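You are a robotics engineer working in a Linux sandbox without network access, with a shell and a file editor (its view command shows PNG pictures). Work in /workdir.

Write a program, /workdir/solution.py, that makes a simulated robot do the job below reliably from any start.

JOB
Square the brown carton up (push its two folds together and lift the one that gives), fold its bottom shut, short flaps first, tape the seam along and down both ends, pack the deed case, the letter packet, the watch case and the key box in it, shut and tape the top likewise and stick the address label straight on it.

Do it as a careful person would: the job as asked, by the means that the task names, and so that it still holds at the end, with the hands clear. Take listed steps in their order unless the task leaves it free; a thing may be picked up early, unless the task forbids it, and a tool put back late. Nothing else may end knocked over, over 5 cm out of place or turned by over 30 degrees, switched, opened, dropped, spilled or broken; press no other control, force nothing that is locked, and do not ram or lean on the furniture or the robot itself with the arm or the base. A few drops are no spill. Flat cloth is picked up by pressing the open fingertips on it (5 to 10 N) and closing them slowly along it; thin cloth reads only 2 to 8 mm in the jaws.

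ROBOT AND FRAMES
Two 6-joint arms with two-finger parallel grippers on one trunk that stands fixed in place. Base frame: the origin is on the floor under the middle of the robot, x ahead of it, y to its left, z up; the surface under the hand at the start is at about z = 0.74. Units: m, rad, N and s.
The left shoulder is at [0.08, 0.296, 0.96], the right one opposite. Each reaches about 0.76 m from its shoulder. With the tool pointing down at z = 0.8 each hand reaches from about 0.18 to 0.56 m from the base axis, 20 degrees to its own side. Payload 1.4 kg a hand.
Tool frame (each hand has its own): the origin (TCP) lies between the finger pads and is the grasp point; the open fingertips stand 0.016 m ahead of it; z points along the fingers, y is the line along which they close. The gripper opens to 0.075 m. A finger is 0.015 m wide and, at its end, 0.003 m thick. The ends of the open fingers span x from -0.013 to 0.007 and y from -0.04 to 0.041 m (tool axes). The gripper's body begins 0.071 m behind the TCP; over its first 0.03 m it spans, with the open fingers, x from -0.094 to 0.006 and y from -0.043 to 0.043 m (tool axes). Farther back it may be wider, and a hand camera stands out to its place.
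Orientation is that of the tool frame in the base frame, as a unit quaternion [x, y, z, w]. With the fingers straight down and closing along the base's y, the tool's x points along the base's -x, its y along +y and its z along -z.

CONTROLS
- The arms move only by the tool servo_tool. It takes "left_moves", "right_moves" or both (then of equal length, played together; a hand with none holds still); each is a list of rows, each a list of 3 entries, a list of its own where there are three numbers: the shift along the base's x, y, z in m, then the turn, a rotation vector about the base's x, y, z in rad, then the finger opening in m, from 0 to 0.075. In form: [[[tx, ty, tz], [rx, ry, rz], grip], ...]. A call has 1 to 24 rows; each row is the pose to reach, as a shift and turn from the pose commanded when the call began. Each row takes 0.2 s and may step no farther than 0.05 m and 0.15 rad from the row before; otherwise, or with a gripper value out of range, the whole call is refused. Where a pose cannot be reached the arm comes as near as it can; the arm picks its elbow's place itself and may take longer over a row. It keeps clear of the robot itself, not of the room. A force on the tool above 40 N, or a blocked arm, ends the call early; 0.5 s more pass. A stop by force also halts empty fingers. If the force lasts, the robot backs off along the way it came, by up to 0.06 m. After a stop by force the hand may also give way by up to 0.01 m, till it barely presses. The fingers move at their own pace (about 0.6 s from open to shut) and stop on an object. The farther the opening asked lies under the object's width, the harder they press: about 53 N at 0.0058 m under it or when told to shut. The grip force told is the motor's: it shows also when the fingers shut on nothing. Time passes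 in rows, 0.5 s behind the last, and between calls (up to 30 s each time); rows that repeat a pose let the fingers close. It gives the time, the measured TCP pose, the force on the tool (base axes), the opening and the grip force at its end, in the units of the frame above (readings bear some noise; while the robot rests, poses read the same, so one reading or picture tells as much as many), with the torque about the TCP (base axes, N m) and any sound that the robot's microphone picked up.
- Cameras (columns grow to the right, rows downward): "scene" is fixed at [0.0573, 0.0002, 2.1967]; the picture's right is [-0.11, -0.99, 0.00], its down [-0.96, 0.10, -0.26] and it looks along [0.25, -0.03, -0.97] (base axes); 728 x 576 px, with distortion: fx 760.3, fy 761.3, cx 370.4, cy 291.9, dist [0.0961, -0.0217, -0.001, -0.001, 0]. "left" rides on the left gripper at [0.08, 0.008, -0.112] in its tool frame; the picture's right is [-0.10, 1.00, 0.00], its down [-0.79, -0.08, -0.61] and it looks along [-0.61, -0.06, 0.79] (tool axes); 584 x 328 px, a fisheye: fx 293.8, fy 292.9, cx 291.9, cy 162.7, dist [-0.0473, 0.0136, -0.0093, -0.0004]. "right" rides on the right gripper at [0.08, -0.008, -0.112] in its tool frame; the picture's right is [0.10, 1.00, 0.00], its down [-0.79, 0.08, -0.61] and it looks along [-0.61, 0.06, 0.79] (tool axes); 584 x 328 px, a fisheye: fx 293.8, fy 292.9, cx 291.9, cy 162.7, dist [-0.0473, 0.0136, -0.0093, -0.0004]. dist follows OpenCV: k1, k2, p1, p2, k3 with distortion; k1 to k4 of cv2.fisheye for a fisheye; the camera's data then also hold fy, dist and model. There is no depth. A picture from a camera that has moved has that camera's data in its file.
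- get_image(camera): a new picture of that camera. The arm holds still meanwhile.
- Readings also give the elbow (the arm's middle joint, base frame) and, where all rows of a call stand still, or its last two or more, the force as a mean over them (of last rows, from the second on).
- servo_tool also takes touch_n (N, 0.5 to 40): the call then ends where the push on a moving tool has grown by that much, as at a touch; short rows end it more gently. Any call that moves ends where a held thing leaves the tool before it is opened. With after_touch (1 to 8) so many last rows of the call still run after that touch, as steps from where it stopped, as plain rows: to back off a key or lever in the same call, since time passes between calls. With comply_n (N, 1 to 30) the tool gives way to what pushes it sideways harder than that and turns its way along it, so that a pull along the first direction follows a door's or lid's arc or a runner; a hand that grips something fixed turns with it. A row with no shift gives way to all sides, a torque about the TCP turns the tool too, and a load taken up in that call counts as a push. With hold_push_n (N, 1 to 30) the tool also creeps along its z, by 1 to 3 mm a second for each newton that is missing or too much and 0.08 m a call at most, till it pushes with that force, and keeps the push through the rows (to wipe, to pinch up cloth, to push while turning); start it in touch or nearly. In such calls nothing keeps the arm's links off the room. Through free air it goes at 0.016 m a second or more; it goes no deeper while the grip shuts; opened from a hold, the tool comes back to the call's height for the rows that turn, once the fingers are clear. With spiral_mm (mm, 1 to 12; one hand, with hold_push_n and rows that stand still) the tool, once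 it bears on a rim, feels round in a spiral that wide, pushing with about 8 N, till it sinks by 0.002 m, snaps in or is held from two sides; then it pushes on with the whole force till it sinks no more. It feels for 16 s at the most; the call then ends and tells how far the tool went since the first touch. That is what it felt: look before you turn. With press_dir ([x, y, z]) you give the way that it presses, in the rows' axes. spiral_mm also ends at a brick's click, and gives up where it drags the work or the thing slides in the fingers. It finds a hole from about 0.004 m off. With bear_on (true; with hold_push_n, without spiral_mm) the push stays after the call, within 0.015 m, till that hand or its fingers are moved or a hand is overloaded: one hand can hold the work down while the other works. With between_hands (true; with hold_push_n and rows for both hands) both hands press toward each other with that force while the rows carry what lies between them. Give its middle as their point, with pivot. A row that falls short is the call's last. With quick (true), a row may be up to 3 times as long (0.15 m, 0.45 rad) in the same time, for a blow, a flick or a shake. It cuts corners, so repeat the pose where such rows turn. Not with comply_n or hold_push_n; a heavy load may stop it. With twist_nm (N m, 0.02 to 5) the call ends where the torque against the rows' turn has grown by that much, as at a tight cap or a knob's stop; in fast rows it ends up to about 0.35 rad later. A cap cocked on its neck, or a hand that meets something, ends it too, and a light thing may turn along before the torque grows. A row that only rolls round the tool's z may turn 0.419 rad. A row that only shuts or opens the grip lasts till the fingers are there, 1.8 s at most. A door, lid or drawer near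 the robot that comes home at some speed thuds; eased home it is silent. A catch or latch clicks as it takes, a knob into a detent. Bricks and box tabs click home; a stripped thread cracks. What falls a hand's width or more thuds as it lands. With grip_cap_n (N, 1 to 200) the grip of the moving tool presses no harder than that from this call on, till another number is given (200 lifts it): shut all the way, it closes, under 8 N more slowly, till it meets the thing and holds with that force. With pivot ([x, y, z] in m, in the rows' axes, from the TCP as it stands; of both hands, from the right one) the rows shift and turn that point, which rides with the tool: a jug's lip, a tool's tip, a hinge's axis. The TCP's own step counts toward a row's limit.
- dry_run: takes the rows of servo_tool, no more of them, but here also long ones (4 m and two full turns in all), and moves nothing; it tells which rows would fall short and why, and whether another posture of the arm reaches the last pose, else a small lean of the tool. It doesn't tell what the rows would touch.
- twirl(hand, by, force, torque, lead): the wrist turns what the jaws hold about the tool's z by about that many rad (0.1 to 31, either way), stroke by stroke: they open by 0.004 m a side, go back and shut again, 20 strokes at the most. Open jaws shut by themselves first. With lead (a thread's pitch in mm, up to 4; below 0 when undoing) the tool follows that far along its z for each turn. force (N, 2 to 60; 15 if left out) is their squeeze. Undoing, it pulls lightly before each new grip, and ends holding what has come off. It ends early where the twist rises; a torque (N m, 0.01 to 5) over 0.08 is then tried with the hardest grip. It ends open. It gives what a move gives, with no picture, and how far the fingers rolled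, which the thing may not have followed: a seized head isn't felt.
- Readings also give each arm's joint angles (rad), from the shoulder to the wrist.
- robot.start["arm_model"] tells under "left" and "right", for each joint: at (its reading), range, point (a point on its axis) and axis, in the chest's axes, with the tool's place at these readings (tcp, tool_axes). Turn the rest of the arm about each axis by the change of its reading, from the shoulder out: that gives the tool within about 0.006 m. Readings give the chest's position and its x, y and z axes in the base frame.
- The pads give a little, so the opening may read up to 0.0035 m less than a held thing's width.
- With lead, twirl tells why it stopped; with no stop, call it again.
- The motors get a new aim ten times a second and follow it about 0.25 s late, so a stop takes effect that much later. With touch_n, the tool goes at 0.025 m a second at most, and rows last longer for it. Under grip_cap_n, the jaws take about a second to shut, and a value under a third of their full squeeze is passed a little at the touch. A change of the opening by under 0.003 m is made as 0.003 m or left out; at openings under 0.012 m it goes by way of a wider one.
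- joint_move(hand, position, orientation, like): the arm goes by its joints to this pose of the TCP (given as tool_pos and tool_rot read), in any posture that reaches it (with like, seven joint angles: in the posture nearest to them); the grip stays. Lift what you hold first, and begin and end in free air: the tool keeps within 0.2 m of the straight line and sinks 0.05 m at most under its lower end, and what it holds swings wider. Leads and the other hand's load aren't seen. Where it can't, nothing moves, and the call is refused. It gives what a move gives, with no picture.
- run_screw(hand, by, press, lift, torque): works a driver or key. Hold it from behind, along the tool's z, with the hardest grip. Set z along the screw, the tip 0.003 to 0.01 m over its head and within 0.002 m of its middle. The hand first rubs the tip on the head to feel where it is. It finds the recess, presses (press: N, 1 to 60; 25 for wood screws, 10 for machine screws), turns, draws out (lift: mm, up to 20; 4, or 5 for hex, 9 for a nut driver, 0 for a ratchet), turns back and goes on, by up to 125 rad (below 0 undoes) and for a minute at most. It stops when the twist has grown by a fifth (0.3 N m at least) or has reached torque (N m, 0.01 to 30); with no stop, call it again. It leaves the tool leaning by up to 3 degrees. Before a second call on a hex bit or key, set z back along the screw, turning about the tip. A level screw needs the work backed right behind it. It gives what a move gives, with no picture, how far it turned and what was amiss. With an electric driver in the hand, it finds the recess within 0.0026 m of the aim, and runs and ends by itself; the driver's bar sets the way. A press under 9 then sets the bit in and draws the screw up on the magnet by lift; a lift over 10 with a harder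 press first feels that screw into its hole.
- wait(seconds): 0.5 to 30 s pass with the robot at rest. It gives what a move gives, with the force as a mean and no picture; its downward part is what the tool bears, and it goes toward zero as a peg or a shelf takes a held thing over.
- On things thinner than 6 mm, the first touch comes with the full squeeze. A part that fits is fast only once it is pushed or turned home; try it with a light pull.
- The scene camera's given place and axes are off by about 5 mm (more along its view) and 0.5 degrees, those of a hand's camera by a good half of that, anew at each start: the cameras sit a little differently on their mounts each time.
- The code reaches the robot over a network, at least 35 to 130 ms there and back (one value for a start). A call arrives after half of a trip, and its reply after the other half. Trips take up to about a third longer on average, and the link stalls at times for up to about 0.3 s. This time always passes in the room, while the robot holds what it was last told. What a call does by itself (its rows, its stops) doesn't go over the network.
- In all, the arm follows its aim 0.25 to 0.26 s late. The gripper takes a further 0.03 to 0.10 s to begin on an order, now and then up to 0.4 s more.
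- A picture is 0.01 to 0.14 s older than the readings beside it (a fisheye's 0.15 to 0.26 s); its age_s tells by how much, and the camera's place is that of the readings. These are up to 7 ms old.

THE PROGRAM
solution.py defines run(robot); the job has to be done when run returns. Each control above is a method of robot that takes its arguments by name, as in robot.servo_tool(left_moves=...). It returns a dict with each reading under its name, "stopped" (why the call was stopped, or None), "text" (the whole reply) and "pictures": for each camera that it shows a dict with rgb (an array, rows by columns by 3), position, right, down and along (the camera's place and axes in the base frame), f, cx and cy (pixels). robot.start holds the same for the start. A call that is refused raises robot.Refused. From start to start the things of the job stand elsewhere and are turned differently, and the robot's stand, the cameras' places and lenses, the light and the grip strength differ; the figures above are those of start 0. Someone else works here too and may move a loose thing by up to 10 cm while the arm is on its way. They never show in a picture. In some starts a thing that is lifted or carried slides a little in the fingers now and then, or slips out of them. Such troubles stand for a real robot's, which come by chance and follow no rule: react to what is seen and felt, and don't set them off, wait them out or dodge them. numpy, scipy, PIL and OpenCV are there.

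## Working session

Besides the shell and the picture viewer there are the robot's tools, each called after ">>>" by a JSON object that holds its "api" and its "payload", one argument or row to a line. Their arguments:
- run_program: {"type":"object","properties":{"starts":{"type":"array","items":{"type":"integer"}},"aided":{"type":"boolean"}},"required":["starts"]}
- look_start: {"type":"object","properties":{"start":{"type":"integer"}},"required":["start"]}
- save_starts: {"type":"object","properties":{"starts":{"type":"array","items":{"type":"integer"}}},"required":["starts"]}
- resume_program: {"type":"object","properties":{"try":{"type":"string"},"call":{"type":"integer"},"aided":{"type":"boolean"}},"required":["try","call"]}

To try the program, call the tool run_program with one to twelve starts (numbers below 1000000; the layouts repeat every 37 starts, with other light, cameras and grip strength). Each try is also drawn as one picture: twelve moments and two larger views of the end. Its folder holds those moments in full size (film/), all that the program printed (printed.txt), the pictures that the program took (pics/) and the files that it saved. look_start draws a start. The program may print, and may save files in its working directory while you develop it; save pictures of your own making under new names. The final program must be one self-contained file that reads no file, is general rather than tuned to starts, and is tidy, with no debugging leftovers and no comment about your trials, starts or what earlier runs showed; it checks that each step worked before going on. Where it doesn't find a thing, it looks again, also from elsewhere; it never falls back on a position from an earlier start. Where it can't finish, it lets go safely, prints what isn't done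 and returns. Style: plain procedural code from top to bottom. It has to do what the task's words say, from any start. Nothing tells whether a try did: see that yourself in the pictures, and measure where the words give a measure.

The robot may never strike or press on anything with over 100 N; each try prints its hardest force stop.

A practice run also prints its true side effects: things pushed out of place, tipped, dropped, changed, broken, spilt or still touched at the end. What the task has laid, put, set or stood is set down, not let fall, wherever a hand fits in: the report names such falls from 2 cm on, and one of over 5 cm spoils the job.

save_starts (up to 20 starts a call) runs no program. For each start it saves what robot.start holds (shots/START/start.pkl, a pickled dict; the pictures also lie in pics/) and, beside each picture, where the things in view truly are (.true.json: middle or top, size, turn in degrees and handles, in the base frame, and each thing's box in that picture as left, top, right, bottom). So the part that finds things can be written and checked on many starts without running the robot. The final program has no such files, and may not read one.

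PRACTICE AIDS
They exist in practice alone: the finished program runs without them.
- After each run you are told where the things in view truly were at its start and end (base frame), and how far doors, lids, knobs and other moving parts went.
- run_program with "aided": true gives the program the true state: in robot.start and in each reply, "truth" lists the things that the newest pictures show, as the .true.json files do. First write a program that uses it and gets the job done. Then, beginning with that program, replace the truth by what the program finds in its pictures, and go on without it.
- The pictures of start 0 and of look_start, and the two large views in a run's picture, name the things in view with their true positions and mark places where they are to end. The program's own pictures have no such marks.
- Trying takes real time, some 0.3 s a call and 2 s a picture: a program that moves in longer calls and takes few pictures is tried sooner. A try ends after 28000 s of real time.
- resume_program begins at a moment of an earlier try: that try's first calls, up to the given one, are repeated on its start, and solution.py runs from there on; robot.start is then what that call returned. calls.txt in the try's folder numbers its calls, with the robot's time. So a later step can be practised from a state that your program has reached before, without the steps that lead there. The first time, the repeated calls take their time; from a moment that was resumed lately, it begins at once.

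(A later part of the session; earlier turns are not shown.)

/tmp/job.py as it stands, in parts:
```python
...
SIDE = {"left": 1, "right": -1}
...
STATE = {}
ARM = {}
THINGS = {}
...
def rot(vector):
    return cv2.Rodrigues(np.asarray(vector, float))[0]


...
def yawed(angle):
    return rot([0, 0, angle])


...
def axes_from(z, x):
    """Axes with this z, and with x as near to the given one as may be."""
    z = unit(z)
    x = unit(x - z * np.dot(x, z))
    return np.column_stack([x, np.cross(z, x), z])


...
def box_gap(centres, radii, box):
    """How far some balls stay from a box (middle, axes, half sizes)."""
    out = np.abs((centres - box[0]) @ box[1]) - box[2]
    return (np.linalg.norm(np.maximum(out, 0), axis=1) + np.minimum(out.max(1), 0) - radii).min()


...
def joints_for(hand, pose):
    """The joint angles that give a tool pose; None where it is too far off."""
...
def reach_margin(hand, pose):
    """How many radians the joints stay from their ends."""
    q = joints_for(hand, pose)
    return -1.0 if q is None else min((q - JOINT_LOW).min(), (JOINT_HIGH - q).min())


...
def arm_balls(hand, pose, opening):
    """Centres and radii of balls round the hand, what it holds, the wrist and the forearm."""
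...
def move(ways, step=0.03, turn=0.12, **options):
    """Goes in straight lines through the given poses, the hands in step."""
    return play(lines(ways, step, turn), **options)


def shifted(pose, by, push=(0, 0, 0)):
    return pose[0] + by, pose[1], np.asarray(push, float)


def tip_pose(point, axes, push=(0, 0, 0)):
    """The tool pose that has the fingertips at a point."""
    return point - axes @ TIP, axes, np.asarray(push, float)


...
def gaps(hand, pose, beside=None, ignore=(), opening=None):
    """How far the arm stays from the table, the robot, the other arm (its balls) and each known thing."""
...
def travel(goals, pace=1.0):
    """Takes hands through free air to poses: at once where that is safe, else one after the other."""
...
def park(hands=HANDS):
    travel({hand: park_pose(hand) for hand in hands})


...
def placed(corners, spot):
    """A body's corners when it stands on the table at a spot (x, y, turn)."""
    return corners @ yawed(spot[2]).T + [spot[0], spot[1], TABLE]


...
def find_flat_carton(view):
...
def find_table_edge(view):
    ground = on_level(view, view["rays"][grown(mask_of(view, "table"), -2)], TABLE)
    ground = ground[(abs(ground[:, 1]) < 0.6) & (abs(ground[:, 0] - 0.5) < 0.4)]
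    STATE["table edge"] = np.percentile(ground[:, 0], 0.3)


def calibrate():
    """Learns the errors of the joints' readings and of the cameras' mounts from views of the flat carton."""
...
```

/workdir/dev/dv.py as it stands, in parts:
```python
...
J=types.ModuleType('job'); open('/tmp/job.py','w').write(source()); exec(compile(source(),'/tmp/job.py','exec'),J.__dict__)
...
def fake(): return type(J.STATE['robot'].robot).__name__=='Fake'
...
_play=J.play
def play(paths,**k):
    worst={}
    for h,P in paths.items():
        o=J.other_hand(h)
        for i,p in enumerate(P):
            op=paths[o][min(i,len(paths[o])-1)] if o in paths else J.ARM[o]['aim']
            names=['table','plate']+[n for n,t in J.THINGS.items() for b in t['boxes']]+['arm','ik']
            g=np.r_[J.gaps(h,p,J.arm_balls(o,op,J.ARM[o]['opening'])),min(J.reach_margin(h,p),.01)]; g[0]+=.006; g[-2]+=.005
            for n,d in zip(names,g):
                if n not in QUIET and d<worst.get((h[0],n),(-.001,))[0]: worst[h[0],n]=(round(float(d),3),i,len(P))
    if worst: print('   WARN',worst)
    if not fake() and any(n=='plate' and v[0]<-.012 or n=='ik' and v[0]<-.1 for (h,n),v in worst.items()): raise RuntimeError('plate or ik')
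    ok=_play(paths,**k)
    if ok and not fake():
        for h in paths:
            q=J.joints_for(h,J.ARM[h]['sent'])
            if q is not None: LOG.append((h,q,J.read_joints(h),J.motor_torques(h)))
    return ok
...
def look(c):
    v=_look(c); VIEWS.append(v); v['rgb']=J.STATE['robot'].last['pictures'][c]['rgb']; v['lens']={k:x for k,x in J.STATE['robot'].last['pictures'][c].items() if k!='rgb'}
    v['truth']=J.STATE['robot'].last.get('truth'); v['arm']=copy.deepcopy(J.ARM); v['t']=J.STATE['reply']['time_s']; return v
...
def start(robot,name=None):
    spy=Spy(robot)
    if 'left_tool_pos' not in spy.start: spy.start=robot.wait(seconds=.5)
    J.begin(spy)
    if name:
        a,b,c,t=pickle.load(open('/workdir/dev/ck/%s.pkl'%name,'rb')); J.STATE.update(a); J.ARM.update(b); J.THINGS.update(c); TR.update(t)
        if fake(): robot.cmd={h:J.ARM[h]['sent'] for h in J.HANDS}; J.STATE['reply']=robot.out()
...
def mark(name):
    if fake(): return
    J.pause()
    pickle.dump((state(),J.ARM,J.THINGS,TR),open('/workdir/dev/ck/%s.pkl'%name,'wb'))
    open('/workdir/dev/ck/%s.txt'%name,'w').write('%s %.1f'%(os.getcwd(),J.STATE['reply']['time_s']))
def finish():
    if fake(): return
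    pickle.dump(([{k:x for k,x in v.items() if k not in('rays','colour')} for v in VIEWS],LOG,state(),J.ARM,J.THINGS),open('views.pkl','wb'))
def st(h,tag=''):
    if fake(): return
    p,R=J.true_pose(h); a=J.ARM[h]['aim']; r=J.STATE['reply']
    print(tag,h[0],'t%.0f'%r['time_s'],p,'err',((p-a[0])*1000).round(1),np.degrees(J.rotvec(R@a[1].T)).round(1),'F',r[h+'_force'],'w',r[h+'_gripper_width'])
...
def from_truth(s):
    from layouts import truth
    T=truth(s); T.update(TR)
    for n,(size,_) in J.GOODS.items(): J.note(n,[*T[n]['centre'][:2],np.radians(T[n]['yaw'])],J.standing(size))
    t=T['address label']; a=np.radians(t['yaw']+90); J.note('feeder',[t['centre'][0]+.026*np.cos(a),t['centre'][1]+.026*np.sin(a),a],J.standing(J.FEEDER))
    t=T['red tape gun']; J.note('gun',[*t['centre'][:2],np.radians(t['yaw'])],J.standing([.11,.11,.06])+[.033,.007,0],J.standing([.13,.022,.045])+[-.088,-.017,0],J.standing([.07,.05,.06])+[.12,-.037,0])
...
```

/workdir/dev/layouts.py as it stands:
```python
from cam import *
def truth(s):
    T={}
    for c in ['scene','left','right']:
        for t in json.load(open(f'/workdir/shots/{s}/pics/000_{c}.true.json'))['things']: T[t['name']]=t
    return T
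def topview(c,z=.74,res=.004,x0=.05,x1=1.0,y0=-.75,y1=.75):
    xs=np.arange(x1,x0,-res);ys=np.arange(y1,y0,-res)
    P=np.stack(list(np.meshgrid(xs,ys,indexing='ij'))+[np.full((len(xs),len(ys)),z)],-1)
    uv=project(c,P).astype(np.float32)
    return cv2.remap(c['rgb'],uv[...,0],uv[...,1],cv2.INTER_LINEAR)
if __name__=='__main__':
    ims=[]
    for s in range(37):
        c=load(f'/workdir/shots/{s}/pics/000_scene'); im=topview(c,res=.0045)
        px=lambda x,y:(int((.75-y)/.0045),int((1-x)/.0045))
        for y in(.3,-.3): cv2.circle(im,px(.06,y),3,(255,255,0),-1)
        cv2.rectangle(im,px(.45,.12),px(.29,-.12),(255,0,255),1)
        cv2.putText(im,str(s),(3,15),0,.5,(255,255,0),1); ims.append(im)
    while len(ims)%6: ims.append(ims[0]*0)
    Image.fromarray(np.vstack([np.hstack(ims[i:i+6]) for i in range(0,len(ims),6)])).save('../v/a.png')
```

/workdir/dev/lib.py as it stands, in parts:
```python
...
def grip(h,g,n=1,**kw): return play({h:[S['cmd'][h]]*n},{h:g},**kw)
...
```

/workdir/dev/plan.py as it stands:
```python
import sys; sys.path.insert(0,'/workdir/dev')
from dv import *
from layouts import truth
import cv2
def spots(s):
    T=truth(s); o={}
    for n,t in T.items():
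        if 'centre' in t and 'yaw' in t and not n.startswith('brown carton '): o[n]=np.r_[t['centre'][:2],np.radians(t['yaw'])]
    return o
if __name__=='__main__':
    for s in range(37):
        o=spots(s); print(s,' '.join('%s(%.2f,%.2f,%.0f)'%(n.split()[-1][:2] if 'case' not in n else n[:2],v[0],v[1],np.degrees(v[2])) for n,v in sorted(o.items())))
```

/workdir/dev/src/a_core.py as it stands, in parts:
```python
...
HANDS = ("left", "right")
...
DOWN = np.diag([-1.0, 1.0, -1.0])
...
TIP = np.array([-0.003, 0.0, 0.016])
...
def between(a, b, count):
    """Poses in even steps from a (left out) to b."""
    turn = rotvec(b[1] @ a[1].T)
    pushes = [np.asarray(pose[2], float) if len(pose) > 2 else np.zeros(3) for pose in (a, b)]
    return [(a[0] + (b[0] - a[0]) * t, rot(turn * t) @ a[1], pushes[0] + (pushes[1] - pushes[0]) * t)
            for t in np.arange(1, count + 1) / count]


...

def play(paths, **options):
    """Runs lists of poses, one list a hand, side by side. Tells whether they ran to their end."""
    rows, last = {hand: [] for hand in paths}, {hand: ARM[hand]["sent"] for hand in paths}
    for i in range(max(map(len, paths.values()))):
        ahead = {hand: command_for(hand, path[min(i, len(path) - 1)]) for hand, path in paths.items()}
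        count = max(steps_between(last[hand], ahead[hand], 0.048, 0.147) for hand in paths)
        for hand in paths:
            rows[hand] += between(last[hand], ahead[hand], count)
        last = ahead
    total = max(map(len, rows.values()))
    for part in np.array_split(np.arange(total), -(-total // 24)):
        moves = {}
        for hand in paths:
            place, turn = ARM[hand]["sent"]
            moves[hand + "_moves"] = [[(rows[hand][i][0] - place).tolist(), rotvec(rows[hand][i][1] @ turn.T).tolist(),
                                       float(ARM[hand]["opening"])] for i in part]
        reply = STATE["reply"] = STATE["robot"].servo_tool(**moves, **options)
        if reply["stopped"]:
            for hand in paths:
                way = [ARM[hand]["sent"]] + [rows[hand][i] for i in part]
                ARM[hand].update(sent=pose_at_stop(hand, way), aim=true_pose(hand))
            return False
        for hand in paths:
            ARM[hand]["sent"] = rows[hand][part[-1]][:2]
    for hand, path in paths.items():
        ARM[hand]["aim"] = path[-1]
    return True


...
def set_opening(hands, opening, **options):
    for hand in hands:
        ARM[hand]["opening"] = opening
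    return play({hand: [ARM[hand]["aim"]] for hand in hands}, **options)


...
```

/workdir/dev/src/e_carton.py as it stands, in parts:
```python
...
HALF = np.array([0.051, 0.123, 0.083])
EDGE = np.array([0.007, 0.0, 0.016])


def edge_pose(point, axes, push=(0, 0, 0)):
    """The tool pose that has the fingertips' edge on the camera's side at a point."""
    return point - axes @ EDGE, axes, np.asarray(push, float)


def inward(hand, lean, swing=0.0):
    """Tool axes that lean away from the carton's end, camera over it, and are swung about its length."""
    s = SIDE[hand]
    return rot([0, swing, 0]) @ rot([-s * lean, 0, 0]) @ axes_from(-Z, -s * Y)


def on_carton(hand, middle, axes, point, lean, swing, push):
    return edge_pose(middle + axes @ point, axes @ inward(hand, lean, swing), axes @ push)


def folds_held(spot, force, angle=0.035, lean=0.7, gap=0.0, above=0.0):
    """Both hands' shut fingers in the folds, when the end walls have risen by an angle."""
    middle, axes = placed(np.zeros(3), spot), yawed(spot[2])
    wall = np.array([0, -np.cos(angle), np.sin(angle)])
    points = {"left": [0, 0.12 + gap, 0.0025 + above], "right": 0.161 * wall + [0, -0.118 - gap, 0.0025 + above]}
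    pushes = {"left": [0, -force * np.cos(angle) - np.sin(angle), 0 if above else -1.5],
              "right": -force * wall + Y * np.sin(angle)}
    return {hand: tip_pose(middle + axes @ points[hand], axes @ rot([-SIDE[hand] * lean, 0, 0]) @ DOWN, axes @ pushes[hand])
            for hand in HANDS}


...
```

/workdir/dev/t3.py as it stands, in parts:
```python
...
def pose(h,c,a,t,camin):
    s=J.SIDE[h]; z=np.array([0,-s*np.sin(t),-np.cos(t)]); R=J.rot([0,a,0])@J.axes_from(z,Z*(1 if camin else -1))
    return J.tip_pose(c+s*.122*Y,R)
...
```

```bash
cd /workdir && python - <<'E'
f='dev/src/e_carton.py'; s=open(f).read()
s=s.replace('''def edge_pose(''','''def carton_panels(angle=np.pi / 2, bottom=(0, 0, 0, 0), top=(0, 0, 0, 0)):
    """Boxes (middle, axes, half sizes) of the left, right, front and back walls, and of their bottom and top flaps.
    The carton's axes: x from its bottom to its top, y to the left, z from its front wall to its back wall."""
    rise = np.array([0, -np.cos(angle), np.sin(angle)])
    out = np.cross(rise, X)
    sides = [(0.12 * Y, out, 0.08, 0.047), (-0.12 * Y, -out, 0.08, 0.047), (-0.08 * rise, -Z, 0.12, 0.051), (0.08 * rise, Z, 0.12, 0.051)]
    panels = [(at + 0.0016 * normal, axes_from(normal, X), np.array([height, width, 0.0016])) for at, normal, width, height in sides]
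    for end, folds in ((-1, bottom), (1, top)):
        for (at, normal, width, height), fold in zip(sides, folds):
            along = end * X * np.cos(fold) - normal * np.sin(fold)
            face = normal * np.cos(fold) + end * X * np.sin(fold)
            panels.append((at + end * height * X + 0.0016 * face + 0.04 * along, axes_from(face, along),
                           np.array([0.04, width - 0.002, 0.0016])))
    return panels


def carried(boxes, middle, axes):
    return [(middle + axes @ at, axes @ turn, half) for at, turn, half in boxes]


def edge_pose(''',1)
open(f,'w').write(s)
E
cat > dev/orient.py <<'E'
import sys; sys.path.insert(0,'/workdir/dev')
from dv import *
def init():
    for h in J.HANDS: J.ARM[h]={'held balls':np.zeros((0,4)),'opening':0}
def AX(az,el,roll): return J.yawed(az)@J.rot([0,el,0])@J.axes_from(X,Z)@J.yawed(roll)
def score(h,pose,boxes,opening=0,skip=4):
    m=J.reach_margin(h,pose)
    if m<0: return m-1
    c,r=J.arm_balls(h,pose,opening)
    g=[(c[:,2]-r).min()-.74,J.box_gap(c,r,J.MOUNTING_PLATE)-.005]+[J.box_gap(c[skip:],r[skip:],b) for b in boxes]
    return min(m/10,min(g))
def best(h,f,n=1500,seed=0,az=(-np.pi,np.pi),el=(0,1.57)):
    from scipy.optimize import minimize
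    rg=np.random.default_rng(seed); P=np.c_[rg.uniform(*az,n),rg.uniform(*el,n),rg.uniform(-np.pi,np.pi,n)]
    S=np.array([f(AX(*p)) for p in P]); out=[]
    for i in np.argsort(-S)[:4]:
        r=minimize(lambda p:-f(AX(*p)),P[i],method='Nelder-Mead',options=dict(maxfev=150)); out.append((round(-r.fun,4),r.x.round(2)))
    return sorted(out,key=lambda o:-o[0])
E
cat > /tmp/t.py <<'E'
import sys; sys.path.insert(0,'/workdir/dev')
from orient import *
init()
for mid in ([.41,.07,.823],[.45,-.02,.823]):
  mid=np.array(mid)
  for h in J.HANDS:
    s=J.SIDE[h]
    for b in (0,45,90,120,150):
        b=rad(b); fl=[0]*4; fl[(1-s)//2]=b
        B=J.carried(J.carton_panels(bottom=fl),mid,np.eye(3))
        tip=mid+[-.047,s*.12,0]+.055*np.array([-np.cos(b),-s*np.sin(b),0])+.005*np.array([-np.sin(b),s*np.cos(b),0])
        print(mid,h,round(deg(b)),best(h,lambda A:score(h,J.tip_pose(tip,A),B),n=500,az=(-2,2),el=(0,1.2))[:2])
E
time python /tmp/t.py; python dev/plan.py | head -45
```

```text
[0.41  0.07  0.823] left 0 [(np.float64(0.03), array([-1.77,  0.4 , -0.49])), (np.float64(0.03), array([-1.36,  0.39,  0.51]))]
[0.41  0.07  0.823] left 45 [(np.float64(0.0218), array([-1.11,  0.54,  0.36])), (np.float64(0.0216), array([-1.19,  0.46,  0.26]))]
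[0.41  0.07  0.823] left 90 [(np.float64(0.0043), array([0.66, 0.56, 0.2 ])), (np.float64(0.0027), array([ 0.51,  0.48, -0.52]))]
[0.41  0.07  0.823] left 120 [(np.float64(0.0017), array([ 0.1 ,  0.56, -0.41])), (np.float64(-0.0005), array([ 0.2 ,  0.35, -1.57]))]
[0.41  0.07  0.823] left 150 [(np.float64(-0.0065), array([-1.65,  0.32, -0.25])), (np.float64(-0.0065), array([-1.4 ,  0.28,  0.54]))]
[0.41  0.07  0.823] right 0 [(np.float64(0.0295), array([ 1.39,  0.35, -0.73])), (np.float64(0.0294), array([ 1.39,  0.34, -0.78]))]
[0.41  0.07  0.823] right 45 [(np.float64(0.0206), array([1.49, 0.4 , 1.79])), (np.float64(0.0205), array([1.68, 0.16, 1.78]))]
[0.41  0.07  0.823] right 90 [(np.float64(0.0086), array([1.32, 0.38, 1.48])), (np.float64(0.0086), array([1.32, 0.38, 1.48]))]
[0.41  0.07  0.823] right 120 [(np.float64(0.0063), array([-0.34,  0.24,  1.08])), (np.float64(0.0032), array([-0.07,  0.57,  0.35]))]
[0.41  0.07  0.823] right 150 [(np.float64(-0.0018), array([0.13, 0.46, 0.96])), (np.float64(-0.0026), array([0.08, 0.43, 1.09]))]
[ 0.45  -0.02   0.823] left 0 [(np.float64(0.03), array([-1.78,  0.39, -0.51])), (np.float64(0.03), array([-1.77,  0.4 , -0.47]))]
[ 0.45  -0.02   0.823] left 45 [(np.float64(0.0213), array([-0.88,  0.54,  1.01])), (np.float64(0.0205), array([-1.05,  0.4 ,  0.91]))]
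[ 0.45  -0.02   0.823] left 90 [(np.float64(0.0192), array([ 0.42,  0.31, -0.66])), (np.float64(0.0192), array([ 0.42,  0.31, -0.66]))]
[ 0.45  -0.02   0.823] left 120 [(np.float64(0.0062), array([ 0.33,  0.11, -0.93])), (np.float64(0.0062), array([ 0.33,  0.11, -0.93]))]
[ 0.45  -0.02   0.823] left 150 [(np.float64(0.0044), array([-0.06,  0.23, -1.66])), (np.float64(0.0041), array([-0.07,  0.24, -1.62]))]
[ 0.45  -0.02   0.823] right 0 [(np.float64(0.03), array([ 1.38,  0.41, -0.46])), (np.float64(0.03), array([ 1.36,  0.39, -0.51]))]
[ 0.45  -0.02   0.823] right 45 [(np.float64(0.022), array([ 0.88,  0.55, -0.9 ])), (np.float64(0.0214), array([ 1.02,  0.45, -0.8 ]))]
[ 0.45  -0.02   0.823] right 90 [(np.float64(0.0147), array([-0.47,  0.28,  0.44])), (np.float64(0.0119), array([1.22, 0.27, 1.57]))]
[ 0.45  -0.02   0.823] right 120 [(np.float64(0.0058), array([-0.15,  0.28,  1.57])), (np.float64(0.005), array([-0.33,  0.05,  1.62]))]
[ 0.45  -0.02   0.823] right 150 [(np.float64(0.0023), array([0.02, 0.23, 1.64])), (np.float64(0.0014), array([0.11, 0.28, 1.63]))]
0 la(0.61,0.32,-112) ca(0.41,0.10,-74) de(0.39,-0.52,-169) bo(0.40,0.36,18) pa(0.27,0.27,-82) gu(0.46,-0.27,2) wa(0.51,0.41,96)
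1 la(0.63,0.28,-115) de(0.57,-0.41,164) bo(0.50,0.28,133) fe(0.66,0.27,-115) pa(0.36,0.34,-49) gu(0.54,-0.28,-5) wa(0.50,0.42,109)
2 la(0.60,0.39,-121) de(0.57,-0.47,-89) bo(0.69,0.18,-110) fe(0.62,0.37,-121) pa(0.45,0.28,-26) wa(0.38,0.46,-155)
3 la(0.59,0.28,-90) ca(0.47,0.04,-90) de(0.53,-0.53,45) bo(0.65,0.09,-161) fe(0.62,0.28,-90) pa(0.38,0.30,-106) wa(0.47,0.43,66)
4 la(0.59,0.28,-90) ca(0.47,0.04,-90) de(0.45,-0.54,128) bo(0.33,0.32,23) pa(0.46,0.42,-90) gu(0.50,-0.35,5) wa(0.56,0.40,126)
5 la(0.56,0.34,-99) ca(0.32,0.05,-73) de(0.34,-0.48,-20) bo(0.46,0.27,-80) pa(0.33,0.34,70) gu(0.41,-0.31,-16) wa(0.45,0.48,-164)
6 la(0.63,0.28,-112) ca(0.49,-0.00,-72) de(0.51,-0.53,-158) bo(0.46,0.29,99) fe(0.65,0.27,-112) pa(0.34,0.19,-65) wa(0.51,0.42,107)
7 la(0.73,0.35,-85) ca(0.48,0.15,-69) de(0.53,-0.46,14) bo(0.64,0.29,50) pa(0.47,0.37,34) gu(0.59,-0.22,21) wa(0.45,0.50,-46)
8 la(0.69,0.44,-107) ca(0.49,0.20,-103) de(0.64,-0.36,-175) bo(0.42,0.53,-173) pa(0.40,0.41,-43) gu(0.56,-0.17,12) wa(0.62,0.59,-44)
9 la(0.58,0.28,-90) ca(0.45,0.01,-64) de(0.49,-0.53,-163) bo(0.68,-0.00,156) fe(0.61,0.28,-90) pa(0.44,0.27,-125) gu(0.47,-0.35,1) wa(0.45,0.39,7)
10 la(0.46,0.47,-91) ca(0.34,0.17,-86) de(0.32,-0.37,10) bo(0.56,0.21,-72) fe(0.48,0.47,-91) pa(0.31,0.37,112) gu(0.43,-0.17,13) wa(0.35,0.52,170)
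11 la(0.60,0.36,-109) ca(0.37,0.17,-84) de(0.65,-0.39,168) bo(0.50,0.36,-74) fe(0.62,0.35,-109) pa(0.38,0.39,106) wa(0.39,0.55,-64)
12 la(0.54,0.23,-90) ca(0.42,-0.01,-90) de(0.50,-0.57,-42) bo(0.49,0.37,4) pa(0.40,0.23,8) gu(0.45,-0.40,5) wa(0.30,0.35,110)
13 la(0.49,0.33,-90) ca(0.38,0.09,-90) de(0.41,-0.47,164) bo(0.37,0.26,-87) fe(0.52,0.33,-90) pa(0.26,0.28,-104) wa(0.34,0.49,81)
14 la(0.56,0.23,-101) de(0.35,-0.55,80) bo(0.64,0.01,-145) fe(0.59,0.23,-101) pa(0.31,0.26,-167) gu(0.48,-0.33,8) wa(0.41,0.35,1)
15 la(0.60,0.45,-82) de(0.46,-0.43,-162) bo(0.56,0.33,-179) pa(0.41,0.41,-40) gu(0.53,-0.21,16) wa(0.74,0.25,-52)
16 la(0.53,0.41,-78) de(0.45,-0.43,-170) bo(0.26,0.45,-103) fe(0.55,0.42,-78) pa(0.34,0.36,-3) gu(0.46,-0.27,5) wa(0.38,0.47,137)
17 la(0.47,0.20,-64) ca(0.34,0.02,-93) de(0.44,-0.56,-26) bo(0.28,0.37,29) fe(0.50,0.21,-64) pa(0.29,0.23,-148) wa(0.49,0.40,-105)
18 la(0.64,0.33,-90) de(0.54,-0.48,-86) bo(0.39,0.33,-172) pa(0.49,0.43,66) wa(0.62,0.45,-100)
19 la(0.54,0.38,-90) ca(0.45,0.12,-94) de(0.49,-0.45,113) bo(0.43,0.35,77) fe(0.57,0.38,-90) pa(0.31,0.48,110) wa(0.42,0.54,-101)
20 la(0.57,0.33,-125) ca(0.38,0.05,-73) de(0.39,-0.47,140) bo(0.29,0.28,-2) fe(0.59,0.31,-125) pa(0.31,0.37,0) wa(0.47,0.49,173)
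21 la(0.59,0.38,-90) de(0.41,-0.42,107) bo(0.48,0.31,27) fe(0.62,0.38,-90) pa(0.39,0.38,-87) gu(0.50,-0.25,5) wa(0.49,0.52,-169)
22 la(0.51,0.46,-98) de(0.42,-0.41,-120) bo(0.56,0.28,96) fe(0.53,0.45,-98) pa(0.26,0.46,-100) gu(0.39,-0.19,-7) wa(0.40,0.45,68)
23 la(0.71,0.37,-75) de(0.63,-0.47,-47) bo(0.58,0.34,161) pa(0.43,0.45,48) gu(0.62,-0.22,7) wa(0.55,0.53,-94)
24 la(0.67,0.35,-69) ca(0.48,0.20,-104) de(0.45,-0.45,127) bo(0.67,0.12,-179) pa(0.36,0.40,-144) gu(0.53,-0.26,-16) wa(0.48,0.40,-161)
25 la(0.66,0.27,-100) ca(0.49,0.04,-88) de(0.61,-0.49,108) bo(0.71,-0.06,-74) pa(0.45,0.34,67) wa(0.65,0.45,148)
26 la(0.52,0.26,-64) ca(0.42,0.03,-93) de(0.41,-0.56,124) bo(0.38,0.24,-42) fe(0.55,0.27,-64) pa(0.23,0.20,82) wa(0.29,0.43,153)
27 la(0.73,0.40,-79) de(0.53,-0.34,15) bo(0.37,0.36,71) pa(0.44,0.56,65) gu(0.60,-0.19,9) wa(0.62,0.57,-136)
28 la(0.61,0.31,-59) ca(0.36,0.07,-87) de(0.46,-0.48,10) bo(0.36,0.49,20) fe(0.63,0.32,-59) pa(0.35,0.30,-90) wa(0.45,0.29,8)
29 la(0.49,0.28,-90) ca(0.45,0.05,-99) de(0.41,-0.56,-30) bo(0.44,0.40,62) fe(0.52,0.28,-90) pa(0.24,0.29,-177) gu(0.40,-0.35,5) wa(0.31,0.44,-130)
30 la(0.55,0.34,-73) de(0.44,-0.50,-52) bo(0.42,0.26,-21) fe(0.57,0.35,-73) pa(0.31,0.31,-99) gu(0.44,-0.28,5) wa(0.55,0.49,64)
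31 la(0.61,0.31,-95) de(0.53,-0.45,170) bo(0.60,0.45,60) pa(0.37,0.32,-35) wa(0.45,0.45,118)
32 la(0.53,0.33,-84) ca(0.33,0.07,-73) de(0.37,-0.46,150) bo(0.35,0.27,-16) fe(0.55,0.34,-84) pa(0.30,0.36,19) wa(0.32,0.51,-39)
33 la(0.57,0.21,-104) ca(0.45,-0.04,-87) de(0.36,-0.52,-4) bo(0.43,0.20,-80) pa(0.32,0.18,-67) gu(0.53,-0.39,-2) wa(0.35,0.32,85)
34 la(0.59,0.33,-90) de(0.54,-0.43,176) bo(0.66,0.18,-114) fe(0.62,0.33,-90) pa(0.37,0.30,-16) gu(0.50,-0.30,5) wa(0.49,0.48,-139)
35 la(0.54,0.23,-90) de(0.46,-0.57,143) bo(0.42,0.22,-23) fe(0.57,0.23,-90) pa(0.31,0.28,-116) gu(0.45,-0.40,5) wa(0.43,0.40,-21)
36 la(0.58,0.43,-61) de(0.47,-0.37,-39) bo(0.40,0.41,-67) pa(0.29,0.43,-104) gu(0.51,-0.21,-5) wa(0.30,0.59,78)
real	0m8.819s
user	0m8.175s
sys	0m0.209s
```

```bash
cd /workdir && cat > solution.py <<'E'
import sys; sys.path.insert(0,'/workdir/dev')
from dv import *
from orient import AX,score
from scipy.optimize import minimize
def run(robot):
    start(robot,'sq')
    try:
        T=J.together; F=J.folds_held; s1=np.array([.41,.07,0]); mid=np.array([.412,.067,.823])
        def show(t):
            J.look('scene'); r=J.STATE['reply']
            if fake(): return
            print(t,'t%.1f'%r['time_s'],r['left_force'],r['right_force'],TR['brown carton back wall']['now'],TR['brown carton back wall']['centre'],[TR.get('brown carton %s bottom flap'%h,{}).get('now') for h in ('right','back','front')])
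        pin=J.tip_pose(mid+[0,.02,.0835],J.rot([-.45,0,0])@J.DOWN)
        J.move({'left':[F(s1,0,1.57,gap=.02,above=.002)['left'],F(s1,0,1.57,gap=.025,above=.18)['left'],J.shifted(pin,.02*Z)]})
        J.move({'left':[pin,J.shifted(pin,0,-12*Z)]},step=.006); show('pin')
        J.move({'right':[J.shifted(J.ARM['right']['aim'],[0,-.01,.02]),J.shifted(J.ARM['right']['aim'],[0,-.05,.02])]}); show('free'); mark('pin')
        def tip(b): return mid+[-.047,-.12,0]+.055*np.array([-np.cos(b),np.sin(b),0])+.006*np.array([-np.sin(b),-np.cos(b),0])
        def B(b): return J.carried(J.carton_panels(bottom=[0,b,0,0]),mid,np.eye(3))
        P={}; p=np.array([1.35,.38,1.48])
        for d in range(-20,151,10):
            b=rad(d); p=minimize(lambda q:-min(.008,score('right',J.tip_pose(tip(b),AX(*q)),B(max(b,0))))+.002*np.sum((q-p)**2)+.0015*(q[0]-np.interp(d,[60,130],[1.3,0]))**2,p,method='Nelder-Mead').x
            P[d]=J.tip_pose(tip(b),AX(*p))
            if fake(): print(d,p,score('right',P[d],B(max(b,0))))
        J.THINGS['carton']['boxes']=B(0); J.travel({'right':P[-20]})
        last=-20
        for d in (30,60,90,30,100,120,40,140,150,50):
            J.play({'right':[P[k] for k in (range(last+10,d+1,10) if d>last else range(last-10,d-1,-10)) for _ in (0,)]}); last=d; J.look('right'); show(d)
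    finally: finish()
E
python dev/fake.py 4 2>&1 | tail -32
```

```text
-20 [1.271 0.462 1.616] 0.00800202021842591
-10 [1.284 0.466 1.617] 0.008000126540306452
0 [1.291 0.47  1.618] 0.008000573675907178
10 [1.296 0.474 1.618] 0.008000155784142881
20 [1.296 0.477 1.62 ] 0.008000048052018444
30 [1.298 0.477 1.62 ] 0.008050262956336141
40 [1.299 0.477 1.62 ] 0.008874809437506934
50 [1.299 0.477 1.62 ] 0.010719042605843079
60 [1.327 0.442 1.601] 0.008000014654548051
70 [1.351 0.411 1.564] 0.008000000916702506
80 [1.336 0.396 1.503] 0.008000011103902329
90 [1.306 0.382 1.469] 0.008000436716251235
100 [1.223 0.397 1.397] 0.005894173482704557
110 [1.11  0.418 1.355] 0.0029601797682138886
120 [0.997 0.43  1.32 ] 3.93950080335749e-05
130 [0.871 0.44  1.289] -0.0023920700284045388
140 [0.731 0.443 1.29 ] -0.004199012115919285
150 [0.583 0.443 1.268] -0.0053132780959540705
   WARN {('r', 'plate'): (-0.004, 9, 10)}
   WARN {('r', 'plate'): (-0.005, 0, 1)}
   WARN {('r', 'plate'): (-0.004, 0, 10)}
time 28.200000000000003
```

>>> {"api": "resume_program", "payload": {
  "try": "033_start4",
  "call": 63,
  "aided": true
}}

```text
start 4: the program ran to its end; ended at 128 s after 37 calls; force stops 0; side effects: none; picture: runs/037_start4/film.png
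truly, at the start (base frame, m): brown carton middle [0.475, 0.04, 0.742], turned -90.0 degrees; deed case middle [0.449, -0.537, 0.758], turned 128.0 degrees; brown carton inside top [0.43, 0.04, 0.823], turned -90.0 degrees; letter packet middle [0.463, 0.424, 0.752], turned -90.0 degrees; watch case middle [0.558, 0.398, 0.756], turned 126.0 degrees; key box middle [0.33, 0.316, 0.753], turned 23.0 degrees; address label middle [0.59, 0.28, 0.815], turned -90.0 degrees; brown carton back bottom flap middle [0.384, -0.12, 0.751], turned to 0.0 degrees (shut 90.0, open 0.0); brown carton front bottom flap middle [0.384, 0.04, 0.742], turned to 0.0 degrees (shut 90.0, open 0.0); brown carton left bottom flap middle [0.388, 0.08, 0.748], turned to 0.0 degrees (shut 90.0, open 0.0); brown carton back wall middle [0.475, -0.12, 0.751], turned to 178.0 degrees (shut 90.0, open 0.0); brown carton left wall middle [0.475, 0.08, 0.748], turned to 2.0 degrees (shut 90.0, open 0.0); brown carton back top flap middle [0.566, -0.12, 0.751], turned to 0.0 degrees (shut 90.0, open 0.0); brown carton front top flap middle [0.566, 0.04, 0.742], turned to 0.0 degrees (shut 90.0, open 0.0); brown carton left top flap middle [0.562, 0.08, 0.748], turned to 0.0 degrees (shut 90.0, open 0.0); red tape gun middle [0.504, -0.348, 0.769], turned 5.0 degrees
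truly, at the end (base frame, m): brown carton middle [0.432, 0.223, 0.742], turned -86.0 degrees; deed case middle [0.449, -0.537, 0.758], turned 128.0 degrees; brown carton inside top [0.388, 0.22, 0.823], turned -86.0 degrees; letter packet middle [0.463, 0.424, 0.752], turned -90.0 degrees; watch case middle [0.558, 0.398, 0.756], turned 126.0 degrees; key box middle [0.329, 0.358, 0.753], turned 5.0 degrees; address label middle [0.59, 0.28, 0.826], turned -90.0 degrees; brown carton back wall middle [0.442, 0.1, 0.847], turned to 140.6 degrees (shut 90.0, open 0.0); brown carton right bottom flap middle [0.359, 0.036, 0.795], turned to 3.6 degrees (shut 90.0, open 0.0); brown carton back bottom flap middle [0.351, 0.093, 0.848], turned to -1.2 degrees (shut 90.0, open 0.0); brown carton right wall middle [0.446, 0.041, 0.793], turned to 39.4 degrees (shut 90.0, open 0.0); brown carton back top flap middle [0.533, 0.107, 0.847], turned to 0.0 degrees (shut 90.0, open 0.0); brown carton right top flap middle [0.533, 0.047, 0.793], turned to -0.0 degrees (shut 90.0, open 0.0); brown carton left wall middle [0.428, 0.282, 0.796], turned to 39.4 degrees (shut 90.0, open 0.0); brown carton front bottom flap middle [0.341, 0.216, 0.742], turned to 0.0 degrees (shut 90.0, open 0.0); brown carton left bottom flap middle [0.341, 0.275, 0.796], turned to 0.4 degrees (shut 90.0, open 0.0)
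truly, parts that move: brown carton back bottom flap turns from 90 (shut) to 0 (open) degrees: 0 at the start, -1.2 to 0 on the way, -1.2 at the end; brown carton front bottom flap turns from 90 (shut) to 0 (open) degrees: 0 at the start, 0 to 0 on the way, 0 at the end; brown carton left bottom flap turns from 90 (shut) to 0 (open) degrees: 0 at the start, 0 to 0.4 on the way, 0.4 at the end; brown carton back wall turns from 90 (shut) to 0 (open) degrees: 178 at the start, 88.8 to 178 on the way, 140.6 at the end; brown carton left wall turns from 90 (shut) to 0 (open) degrees: 2 at the start, 2 to 91.3 on the way, 39.4 at the end; brown carton back top flap turns from 90 (shut) to 0 (open) degrees: 0 at the start, 0 to 0 on the way, 0 at the end; brown carton front top flap turns from 90 (shut) to 0 (open) degrees: 0 at the start, 0 to 0 on the way, 0 at the end; brown carton left top flap turns from 90 (shut) to 0 (open) degrees: 0 at the start, 0 to 1.6 on the way, 1.6 at the end
pin t98.3 [-0.3, 0.8, 12.8] [1.0, -2.8, 5.4] 89.6 [0.413, 0.068, 0.905] [-0.0, 0.0, 0.0]
free t100.0 [0.2, -0.7, 11.3] [1.0, -0.2, 0.4] 90.1 [0.413, 0.066, 0.905] [-0.0, 0.0, 0.0]
30 t110.8 [0.0, 1.2, 12.4] [-0.7, -4.2, 1.3] 90.4 [0.413, 0.066, 0.905] [16.3, 0.0, 0.0]
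60 t112.2 [-0.1, 0.0, 0.4] [-0.4, 0.0, 0.1] 121.5 [0.412, 0.065, 0.882] [5.2, -0.6, 0.0]
90 t113.5 [0.1, -0.2, 0.3] [0.2, -1.5, 0.6] 121.9 [0.422, 0.077, 0.882] [5.2, -0.7, 0.0]
30 t115.5 [-1.1, 0.1, 0.0] [-0.8, -0.9, 0.2] 135.7 [0.407, 0.05, 0.857] [3.9, -1.1, 0.0]
100 t117.7 [0.0, -0.1, 1.0] [0.0, -0.7, 0.4] 132.6 [0.413, 0.079, 0.864] [4.4, -1.2, 0.0]
120 t118.8 [-0.6, 0.5, 0.5] [-1.0, -1.9, 0.6] 132.6 [0.423, 0.09, 0.863] [4.4, -1.2, 0.0]
40 t121.2 [-0.7, -0.6, 0.3] [-0.4, -0.5, 0.4] 141.2 [0.416, 0.073, 0.846] [3.5, -1.2, 0.0]
   WARN {('r', 'plate'): (-0.004, 9, 10)}
140 t124.0 [-0.7, 0.0, 0.2] [-0.1, -0.5, 1.6] 133.9 [0.442, 0.111, 0.861] [4.3, -1.2, 0.0]
   WARN {('r', 'plate'): (-0.005, 0, 1)}
150 t124.9 [-0.5, -0.2, 0.2] [-3.5, -3.7, 3.0] 132.4 [0.444, 0.116, 0.864] [4.4, -1.2, 0.0]
   WARN {('r', 'plate'): (-0.004, 0, 10)}
50 t127.7 [-0.6, -0.7, 1.4] [0.4, 0.4, -0.8] 140.6 [0.442, 0.1, 0.847] [3.6, -1.2, 0.0]
```

```bash
cd /workdir && python - <<'E'
f='dev/src/a_core.py'; s=open(f).read()
s=s.replace('''def play(paths, **options):
    """Runs lists of poses, one list a hand, side by side. Tells whether they ran to their end."""
''','''def play(paths, jaws=(), **options):
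    """Runs lists of poses, one list a hand, side by side, while the jaws named go evenly to new openings.
    Tells whether they ran to their end."""
''')
s=s.replace('''    total = max(map(len, rows.values()))
''','''    total = max(map(len, rows.values()))
    openings = {hand: np.linspace(ARM[hand]["opening"], dict(jaws).get(hand, ARM[hand]["opening"]), total + 1)[1:]
                for hand in paths}
''')
s=s.replace('''float(ARM[hand]["opening"])] for i in part]
''','''float(openings[hand][i])] for i in part]
            ARM[hand]["opening"] = openings[hand][part[-1]]
''')
open(f,'w').write(s)
f='dev/src/e_carton.py'; s=open(f).read()
s=s[:s.index('def folds_held')]+'''def folds_held(spot, force, angle=0.035, lean=0.7, gap=0.0, above=0.0, opening=0.0):
    """Both hands' fingers in the folds, when the end walls have risen by an angle.
    Where the right jaws are open, it is their inner finger that lies in the fold."""
    middle, axes = placed(np.zeros(3), spot), yawed(spot[2])
    wall = np.array([0, -np.cos(angle), np.sin(angle)])
    points = {"left": [0, 0.12 + gap, 0.0025 + above],
              "right": 0.161 * wall + [0, -0.118 - gap, 0.0025 + above] - opening / 2 * rot([lean, 0, 0]) @ Y}
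    pushes = {"left": [0, -force * np.cos(angle) - np.sin(angle), 0 if above else -1.5],
              "right": -force * wall + Y * np.sin(angle)}
    return {hand: tip_pose(middle + axes @ points[hand], axes @ rot([-SIDE[hand] * lean, 0, 0]) @ DOWN, axes @ pushes[hand])
            for hand in HANDS}


def clamped(middle, axes, grip, force, gap=0.0, lean=1.0):
    """Both hands' open fingers on the end walls; grip is (x, z, swing) in the carton's axes."""
    return {hand: on_carton(hand, middle, axes, [grip[0], s * (HALF[1] + gap), grip[1]], lean, grip[2], [0, -s * force, 0])
            for hand, s in SIDE.items()}


def together(poses):
    return {hand: [both[hand] for both in poses] for hand in poses[0]}


def raise_walls(spot):
    """Pushes the flat carton's folds together and lifts the right one till the end walls stand upright."""
    play(together([folds_held(spot, force) for force in np.linspace(2, 16, 6)]
                  + [folds_held(spot, 16, angle) for angle in np.linspace(0.035, 0.2, 5)]))
    play(together([folds_held(spot, np.interp(angle, [0.2, 0.6], [14, 6]), angle) for angle in np.linspace(0.2, 0.75, 7)]))
    play(together([folds_held(spot, 6, 0.75, opening=w) for w in np.linspace(0, SPREAD, 5)[1:]]), {"right": SPREAD})
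    play(together([folds_held(spot, 6, angle, opening=SPREAD) for angle in np.linspace(0.75, np.pi / 2, 10)]))


def change_to_end_walls(spot, grip):
    """Takes the fingers from the folds to the end walls, one finger always keeping the carton from springing back."""
    middle, axes = placed(HALF[2] * Z, spot), yawed(spot[2])
    low = (grip[0], -0.012, grip[2])
    move({"left": [folds_held(spot, 0, np.pi / 2, gap=0.02, above=0.002)["left"],
                   folds_held(spot, 0, np.pi / 2, gap=0.025, above=0.05)["left"], clamped(middle, axes, low, 0, 0.02)["left"]]})
    move({"left": [clamped(middle, axes, low, 0, 0.015)["left"], clamped(middle, axes, low, 0, 0.001)["left"]]}, 0.01)
    start, wall = ARM["right"]["aim"], axes @ inward("right", 1.0, grip[2])
    upper, lower = EDGE + SPREAD / 2 * Y, EDGE - SPREAD / 2 * Y
    corner = start[0] + start[1] @ (TIP + SPREAD / 2 * Y)
    tilts = [pose[1] for pose in between(start, (start[0], rot(-0.06 * axes[:, 0]) @ wall), 12)]
    play({"right": [(corner - turn @ (upper + (TIP - EDGE) * share), turn, start[2])
                    for turn, share in zip(tilts, np.linspace(1, 0, 12))]})
    foot = corner + wall @ (lower - upper) - 0.004 * axes[:, 1]
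    tilted = rot(0.22 * axes[:, 0]) @ wall
    down = middle + axes @ [grip[0], -HALF[1], grip[1]] + wall @ (lower - EDGE)
    move({"left": [clamped(middle, axes, low, 3)["left"]],
          "right": [(foot - tilted @ lower, tilted, 3 * axes[:, 1])]}, 0.006, 0.05)
    move({"left": [clamped(middle, axes, low, 3)["left"]] * 2,
          "right": [(down + 0.012 * Z - tilted @ lower, tilted, 3 * axes[:, 1]),
                    shifted(clamped(middle, axes, grip, 0)["right"], 0.008 * Z, 4 * axes[:, 1])]}, 0.006, 0.05)
'''
s=s.replace("EDGE = np.array([0.007, 0.0, 0.016])\n","EDGE = np.array([0.007, 0.0, 0.016])\nSPREAD = 0.06\n")
s=s.replace('''    move({"left": [clamped(middle, axes, low, 0, 0.015)["left"], clamped''','''    set_opening(["left"], SPREAD)
    move({"left": [clamped(middle, axes, low, 0, 0.015)["left"], clamped''')
open(f,'w').write(s)
f='dev/dv.py'; s=open(f).read()
s=s.replace("def play(paths,**k):","def play(paths,jaws=(),**k):").replace("ok=_play(paths,**k)","ok=_play(paths,jaws,**k)")
s+='''
def walls(t=''):
    J.look('scene'); r=J.STATE['reply']
    if fake(): return
    new={x['name'][13:]:x for x in J.STATE['robot'].last.get('truth') or [] if x['name'].startswith('brown carton ')}
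    a=[180-x['now'] if n=='back wall' else x['now'] for n,x in new.items() if n.endswith('wall') and 'now' in x]
    print(t,'t%.0f'%r['time_s'],r['left_force'],r['right_force'],'a',a[:1],*['%s%s'%(h[0],new[h+' wall']['centre']) for h in ('left','right','back') if h+' wall' in new][:2],
      *['%s%s %.0f'%(h[0],e[0],new['%s %s flap'%(h,e)]['now']) for e in('bottom','top') for h in('left','right','front','back') if abs(new.get('%s %s flap'%(h,e),{'now':0})['now'])>=1])
    return a[0] if a else None
'''
open(f,'w').write(s)
E
cat > solution.py <<'E'
import sys; sys.path.insert(0,'/workdir/dev')
from dv import *
def run(robot):
    start(robot)
    try:
        J.park(); v=J.look('scene'); J.find_table_edge(v); from_truth(12); J.find_flat_carton(v)
        print(J.calibrate(),J.THINGS['carton']['spot']); mark('cal12')
        s0=J.THINGS['carton']['spot']; s1=np.array([.43,.03,0]); T=J.together; F=J.folds_held
        for h in J.HANDS: J.ARM[h]['opening']=0
        J.travel(F(s0,0,lean=.1,gap=.012,above=.06)); J.move(T([F(s0,0,lean=.1,gap=.012,above=.01)]))
        J.move(T([F(s0,0,lean=.1,gap=.012),F(s0,6,lean=.1)]),step=.004)
        J.move(T([F(s1,6,lean=.1)]),step=.015); J.move(T([F(s1,0,gap=.006)])); mark('slid12')
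        J.raise_walls(s1); walls('up'); st('right'); J.look('right'); mark('up12')
        g=(0,.015,-1.13); m=J.move
        def mv(*a,**k): r=m(*a,**k); walls('  mv'); return r
        J.move=mv; J.change_to_end_walls(s1,g); J.move=m
        mid=J.placed(np.array([0,0,.083]),s1)
        def P(c,f,F):
            l,r=J.clamped(c,J.rot([0,f,0]),(g[0],-.004,g[2]),F),J.clamped(c,J.rot([0,f,0]),g,F)
            return {'left':l['left'],'right':r['right']}
        J.move(T([P(mid,0,5),P(mid,0,8),P(mid,0,12)]),step=.006); walls('clamp'); mark('clamp12')
        Q=lambda f,up,F=12:P(np.array([.43,.03-.05*f/1.57,.74+.131*np.sin(f)+.083*np.cos(f)+up]),f,F)
        for a,b in ((0,.3),(.3,.8),(.8,np.pi/2)):
            J.move(T([Q(f,.012) for f in np.linspace(a,b,5)]),step=.015,turn=.08); walls(b)
        J.move(T([Q(np.pi/2,0)]),step=.004); walls('down'); mark('stood12')
    finally: finish()
E
python dev/fake.py 12 2>&1 | tail -22
```

```text
False [ 0.425 -0.009  0.008]
   WARN {('l', 'feeder'): (-0.013, 2, 3)}
   WARN {('l', 'feeder'): (-0.019, 3, 5), ('r', 'gun'): (-0.012, 4, 5)}
   WARN {('l', 'feeder'): (-0.019, 0, 11), ('r', 'gun'): (-0.012, 0, 11)}
   WARN {('l', 'feeder'): (-0.019, 0, 7)}
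   WARN {('l', 'feeder'): (-0.019, 0, 4)}
   WARN {('l', 'feeder'): (-0.019, 0, 10)}
   WARN {('l', 'letter packet'): (-0.006, 0, 12), ('l', 'feeder'): (-0.019, 0, 12)}
   WARN {('l', 'letter packet'): (-0.012, 0, 1)}
   WARN {('l', 'letter packet'): (-0.02, 2, 3)}
   WARN {('l', 'letter packet'): (-0.02, 0, 6), ('r', 'ik'): (-0.192, 5, 6)}
   WARN {('l', 'letter packet'): (-0.02, 0, 10), ('r', 'ik'): (-0.21, 4, 10)}
   WARN {('l', 'letter packet'): (-0.016, 0, 4)}
time 98.0
```

```bash
cd /workdir && cat > /tmp/t.py <<'E'
import sys; sys.path.insert(0,'/workdir/dev')
from orient import *
from layouts import truth
init()
for y in (-.04,0,.04,.07):
  for x in (.42,.45):
    out=''
    for sw in np.arange(-1.6,1.3,.1):
        m=[J.reach_margin(h,p) for h,p in J.clamped(np.array([x,y,.84 if sw<-.5 else .88]),J.rot([0,sw,0]),(0,0,0),0).items()]
        out+='#' if min(m)>.15 else '+' if min(m)>.05 else '.'
    o2=''
    for sw in (-1.2,-1.1,-1,-.9,-.8):
        A=J.rot(.2*X)@J.inward('right',1.0,sw); o2+=' %.2f'%J.reach_margin('right',J.edge_pose(np.array([x,y-.123,.85]),A))
    print(y,x,out,o2)
print(J.joints_for('right',J.edge_pose(np.array([.42,-.123,.85]),J.rot(.2*X)@J.inward('right',1.0,-1.1))))
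for s in range(37):
    J.THINGS.clear()
    try: from_truth(s)
    except KeyError: continue
    res=[]
    for x in (.41,.44):
      for y in np.arange(-.04,.09,.02):
        sp=np.array([x,y,0]); mid=J.placed(.083*Z,sp); g=[]
        for P in (J.folds_held(sp,0),J.clamped(mid,np.eye(3),(0,0,-1),0)):
            for h,p in P.items(): g.append(J.gaps(h,p,opening=0)[2:].min())
        res.append((round(min(g),3),x,round(y,2)))
    print(s,*['%.3f %.2f %.2f'%max(res)],end=' | ')
E
python /tmp/t.py
```

```text
-0.04 0.42 ....+#################+.......  -0.26 -0.06 0.15 0.30 0.29
-0.04 0.45 ...+#################+........  -0.14 0.04 0.22 0.28 0.30
0 0.42 ....###################+......  -0.29 -0.14 0.02 0.16 0.18
0 0.45 ...###################+.......  -0.17 -0.02 0.13 0.15 0.18
0.04 0.42 ....+#################+.......  -0.29 -0.17 -0.04 0.07 0.07
0.04 0.45 ...+#################+........  -0.17 -0.05 0.08 0.07 0.07
0.07 0.42 ....+################+........  -0.28 -0.17 -0.05 0.02 0.01
0.07 0.45 ...+################+.........  -0.16 -0.05 0.05 0.03 0.02
[-0.017  1.001  2.4   -1.675  0.492  1.937]
0 -0.013 0.41 -0.02 | 1 0.003 0.41 0.08 | 4 -0.011 0.41 0.08 | 5 -0.019 0.44 0.08 | 7 0.020 0.41 -0.02 | 8 0.014 0.44 -0.04 | 9 -0.012 0.44 0.08 | 10 0.003 0.41 -0.04 | 12 -0.008 0.41 0.04 | 14 -0.012 0.44 0.08 | 15 -0.002 0.44 -0.04 | 16 -0.012 0.41 -0.02 | 21 -0.007 0.44 -0.04 | 22 -0.009 0.41 -0.02 | 23 0.027 0.41 0.00 | 24 0.002 0.41 -0.04 | 27 0.012 0.41 0.04 | 29 -0.026 0.41 0.02 | 30 -0.020 0.41 -0.02 | 33 0.004 0.41 -0.02 | 34 -0.017 0.44 -0.04 | 35 -0.011 0.41 0.04 | 36 -0.005 0.44 0.00 | 
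```

```bash
cd /workdir && ls dev v | head -80; for i in 012 013 014 015 016 017 018 019; do echo $i $(ls runs/${i}*/pics | grep -c png) $(head -c 0 /dev/null); done; cat runs/018*/solution.py | head -70
```

```text
dev:
__pycache__
aim.py
body.py
calfit.py
calglob.py
calglob2.py
cam.py
ck
ck.py
dv.py
fake.py
gunik.py
kin.py
layouts.py
lib.py
orient.py
plan.py
reach.py
seq_clamp.py
sheet.py
src
t1.py
t2.py
t3.py
t4.py

v:
a.png
b.png
012 15
013 15
014 11
015 26
016 21
017 26
018 11
019 7
import sys; sys.path.insert(0,'/workdir/dev')
from lib import *
from gunik import gunR
def run(robot):
    init(robot); S['touch']=['red tape gun']
    h='right'; beta=.45
    T=rv([0,-beta+.07,0])@rz(180)@DOWN; off=np.array([-.036,-.017,-.002])
    d=rz(105)@X
    def P(roller,al): G=gunR(d,al); return np.array(roller)+G@(off-[.142,-.049,0]),G@T
    rel('left',[-.1,.05,.08])
    rel(h,[0,-.03,.12],step=.02); a=np.array([.46,-.24,0])
    jgo({h:P(a+Z*.82,0)}); st(h,'upright'); print(S['r']['right_ft_torque'])
    look2('left',[[.28,-.17,.83],[.28,-.12,.83],[.29,-.08,.84],[.3,-.03,.84]],[.445,-.19,.79],[P(a+Z*.76+d*s,0) for s in (0,.06,.12)]); pic('left'); gun_truth()
    mv(h,*P(a+Z*.785,0),step=.01); pic('left')
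    mv(h,*P(a+Z*.75,0),step=.005,touch_n=6); st(h,'touch'); pic('left')
    rel(h,[0,0,-.004]); st(h,'press'); pic('left')
    for i in range(4):
        rel(h,d*.03,step=.006); st(h,'pull'); print(S['r']['right_ft_torque']); pic('left')
    rel(h,[0,0,.03],step=.006); st(h,'up'); pic('left'); pic('scene')
```

```bash
cd /workdir && cat dev/gunik.py | head -30; python dev/sheet.py 018 left 3 1.0 - 0,2,3,4,6,8
```

```text
from lib import *
def gunR(d,al):
    gz=np.cross(Z,d); return rv(gz*al)@np.column_stack([-Z,-d,gz])
def tool(roller,G,beta,flip=False,gx=-.06):
    T=rv([0,-beta,0])@(rv([0,0,np.pi]) if flip else np.eye(3))@DOWN
    return roller+G@[gx-.142,.032,-.005],G@T
if __name__=='__main__':
  for flip in (False,True):
   for beta in (0,.4,.75):
    out=[]
    for psi in range(60,271,15):
        d=np.array([np.cos(np.radians(psi)),np.sin(np.radians(psi)),0]); best=(-9,)
        for cx in (.36,.40,.44,.48):
          for cy in (-.15,-.08,0,.07):
            m=9
            for zt in (.843,.92):
                c=np.array([cx,cy,zt])
                for s,dz,al in ((-.135,-.05,0),(-.135,.02,0),(0,.012,.5),(.135,.012,1.),(.135,-.06,1.1),(.15,-.06,.5)):
                    p,R=tool(c+d*s+Z*dz,gunR(d,al),beta,flip); m=min(m,margin('right',p,R))
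                    m=min(m,boxdist(*spheres('right',p,R,.02),*PLATE)*10)
            if m>best[0]: best=(round(m,2),cx,cy)
        if best[0]>-.1: out.append('%d:%s'%(psi,tuple(map(float,best))))
    print(flip,beta,' '.join(out))
/workdir/runs/018_start35 6 (1752, 656)
```

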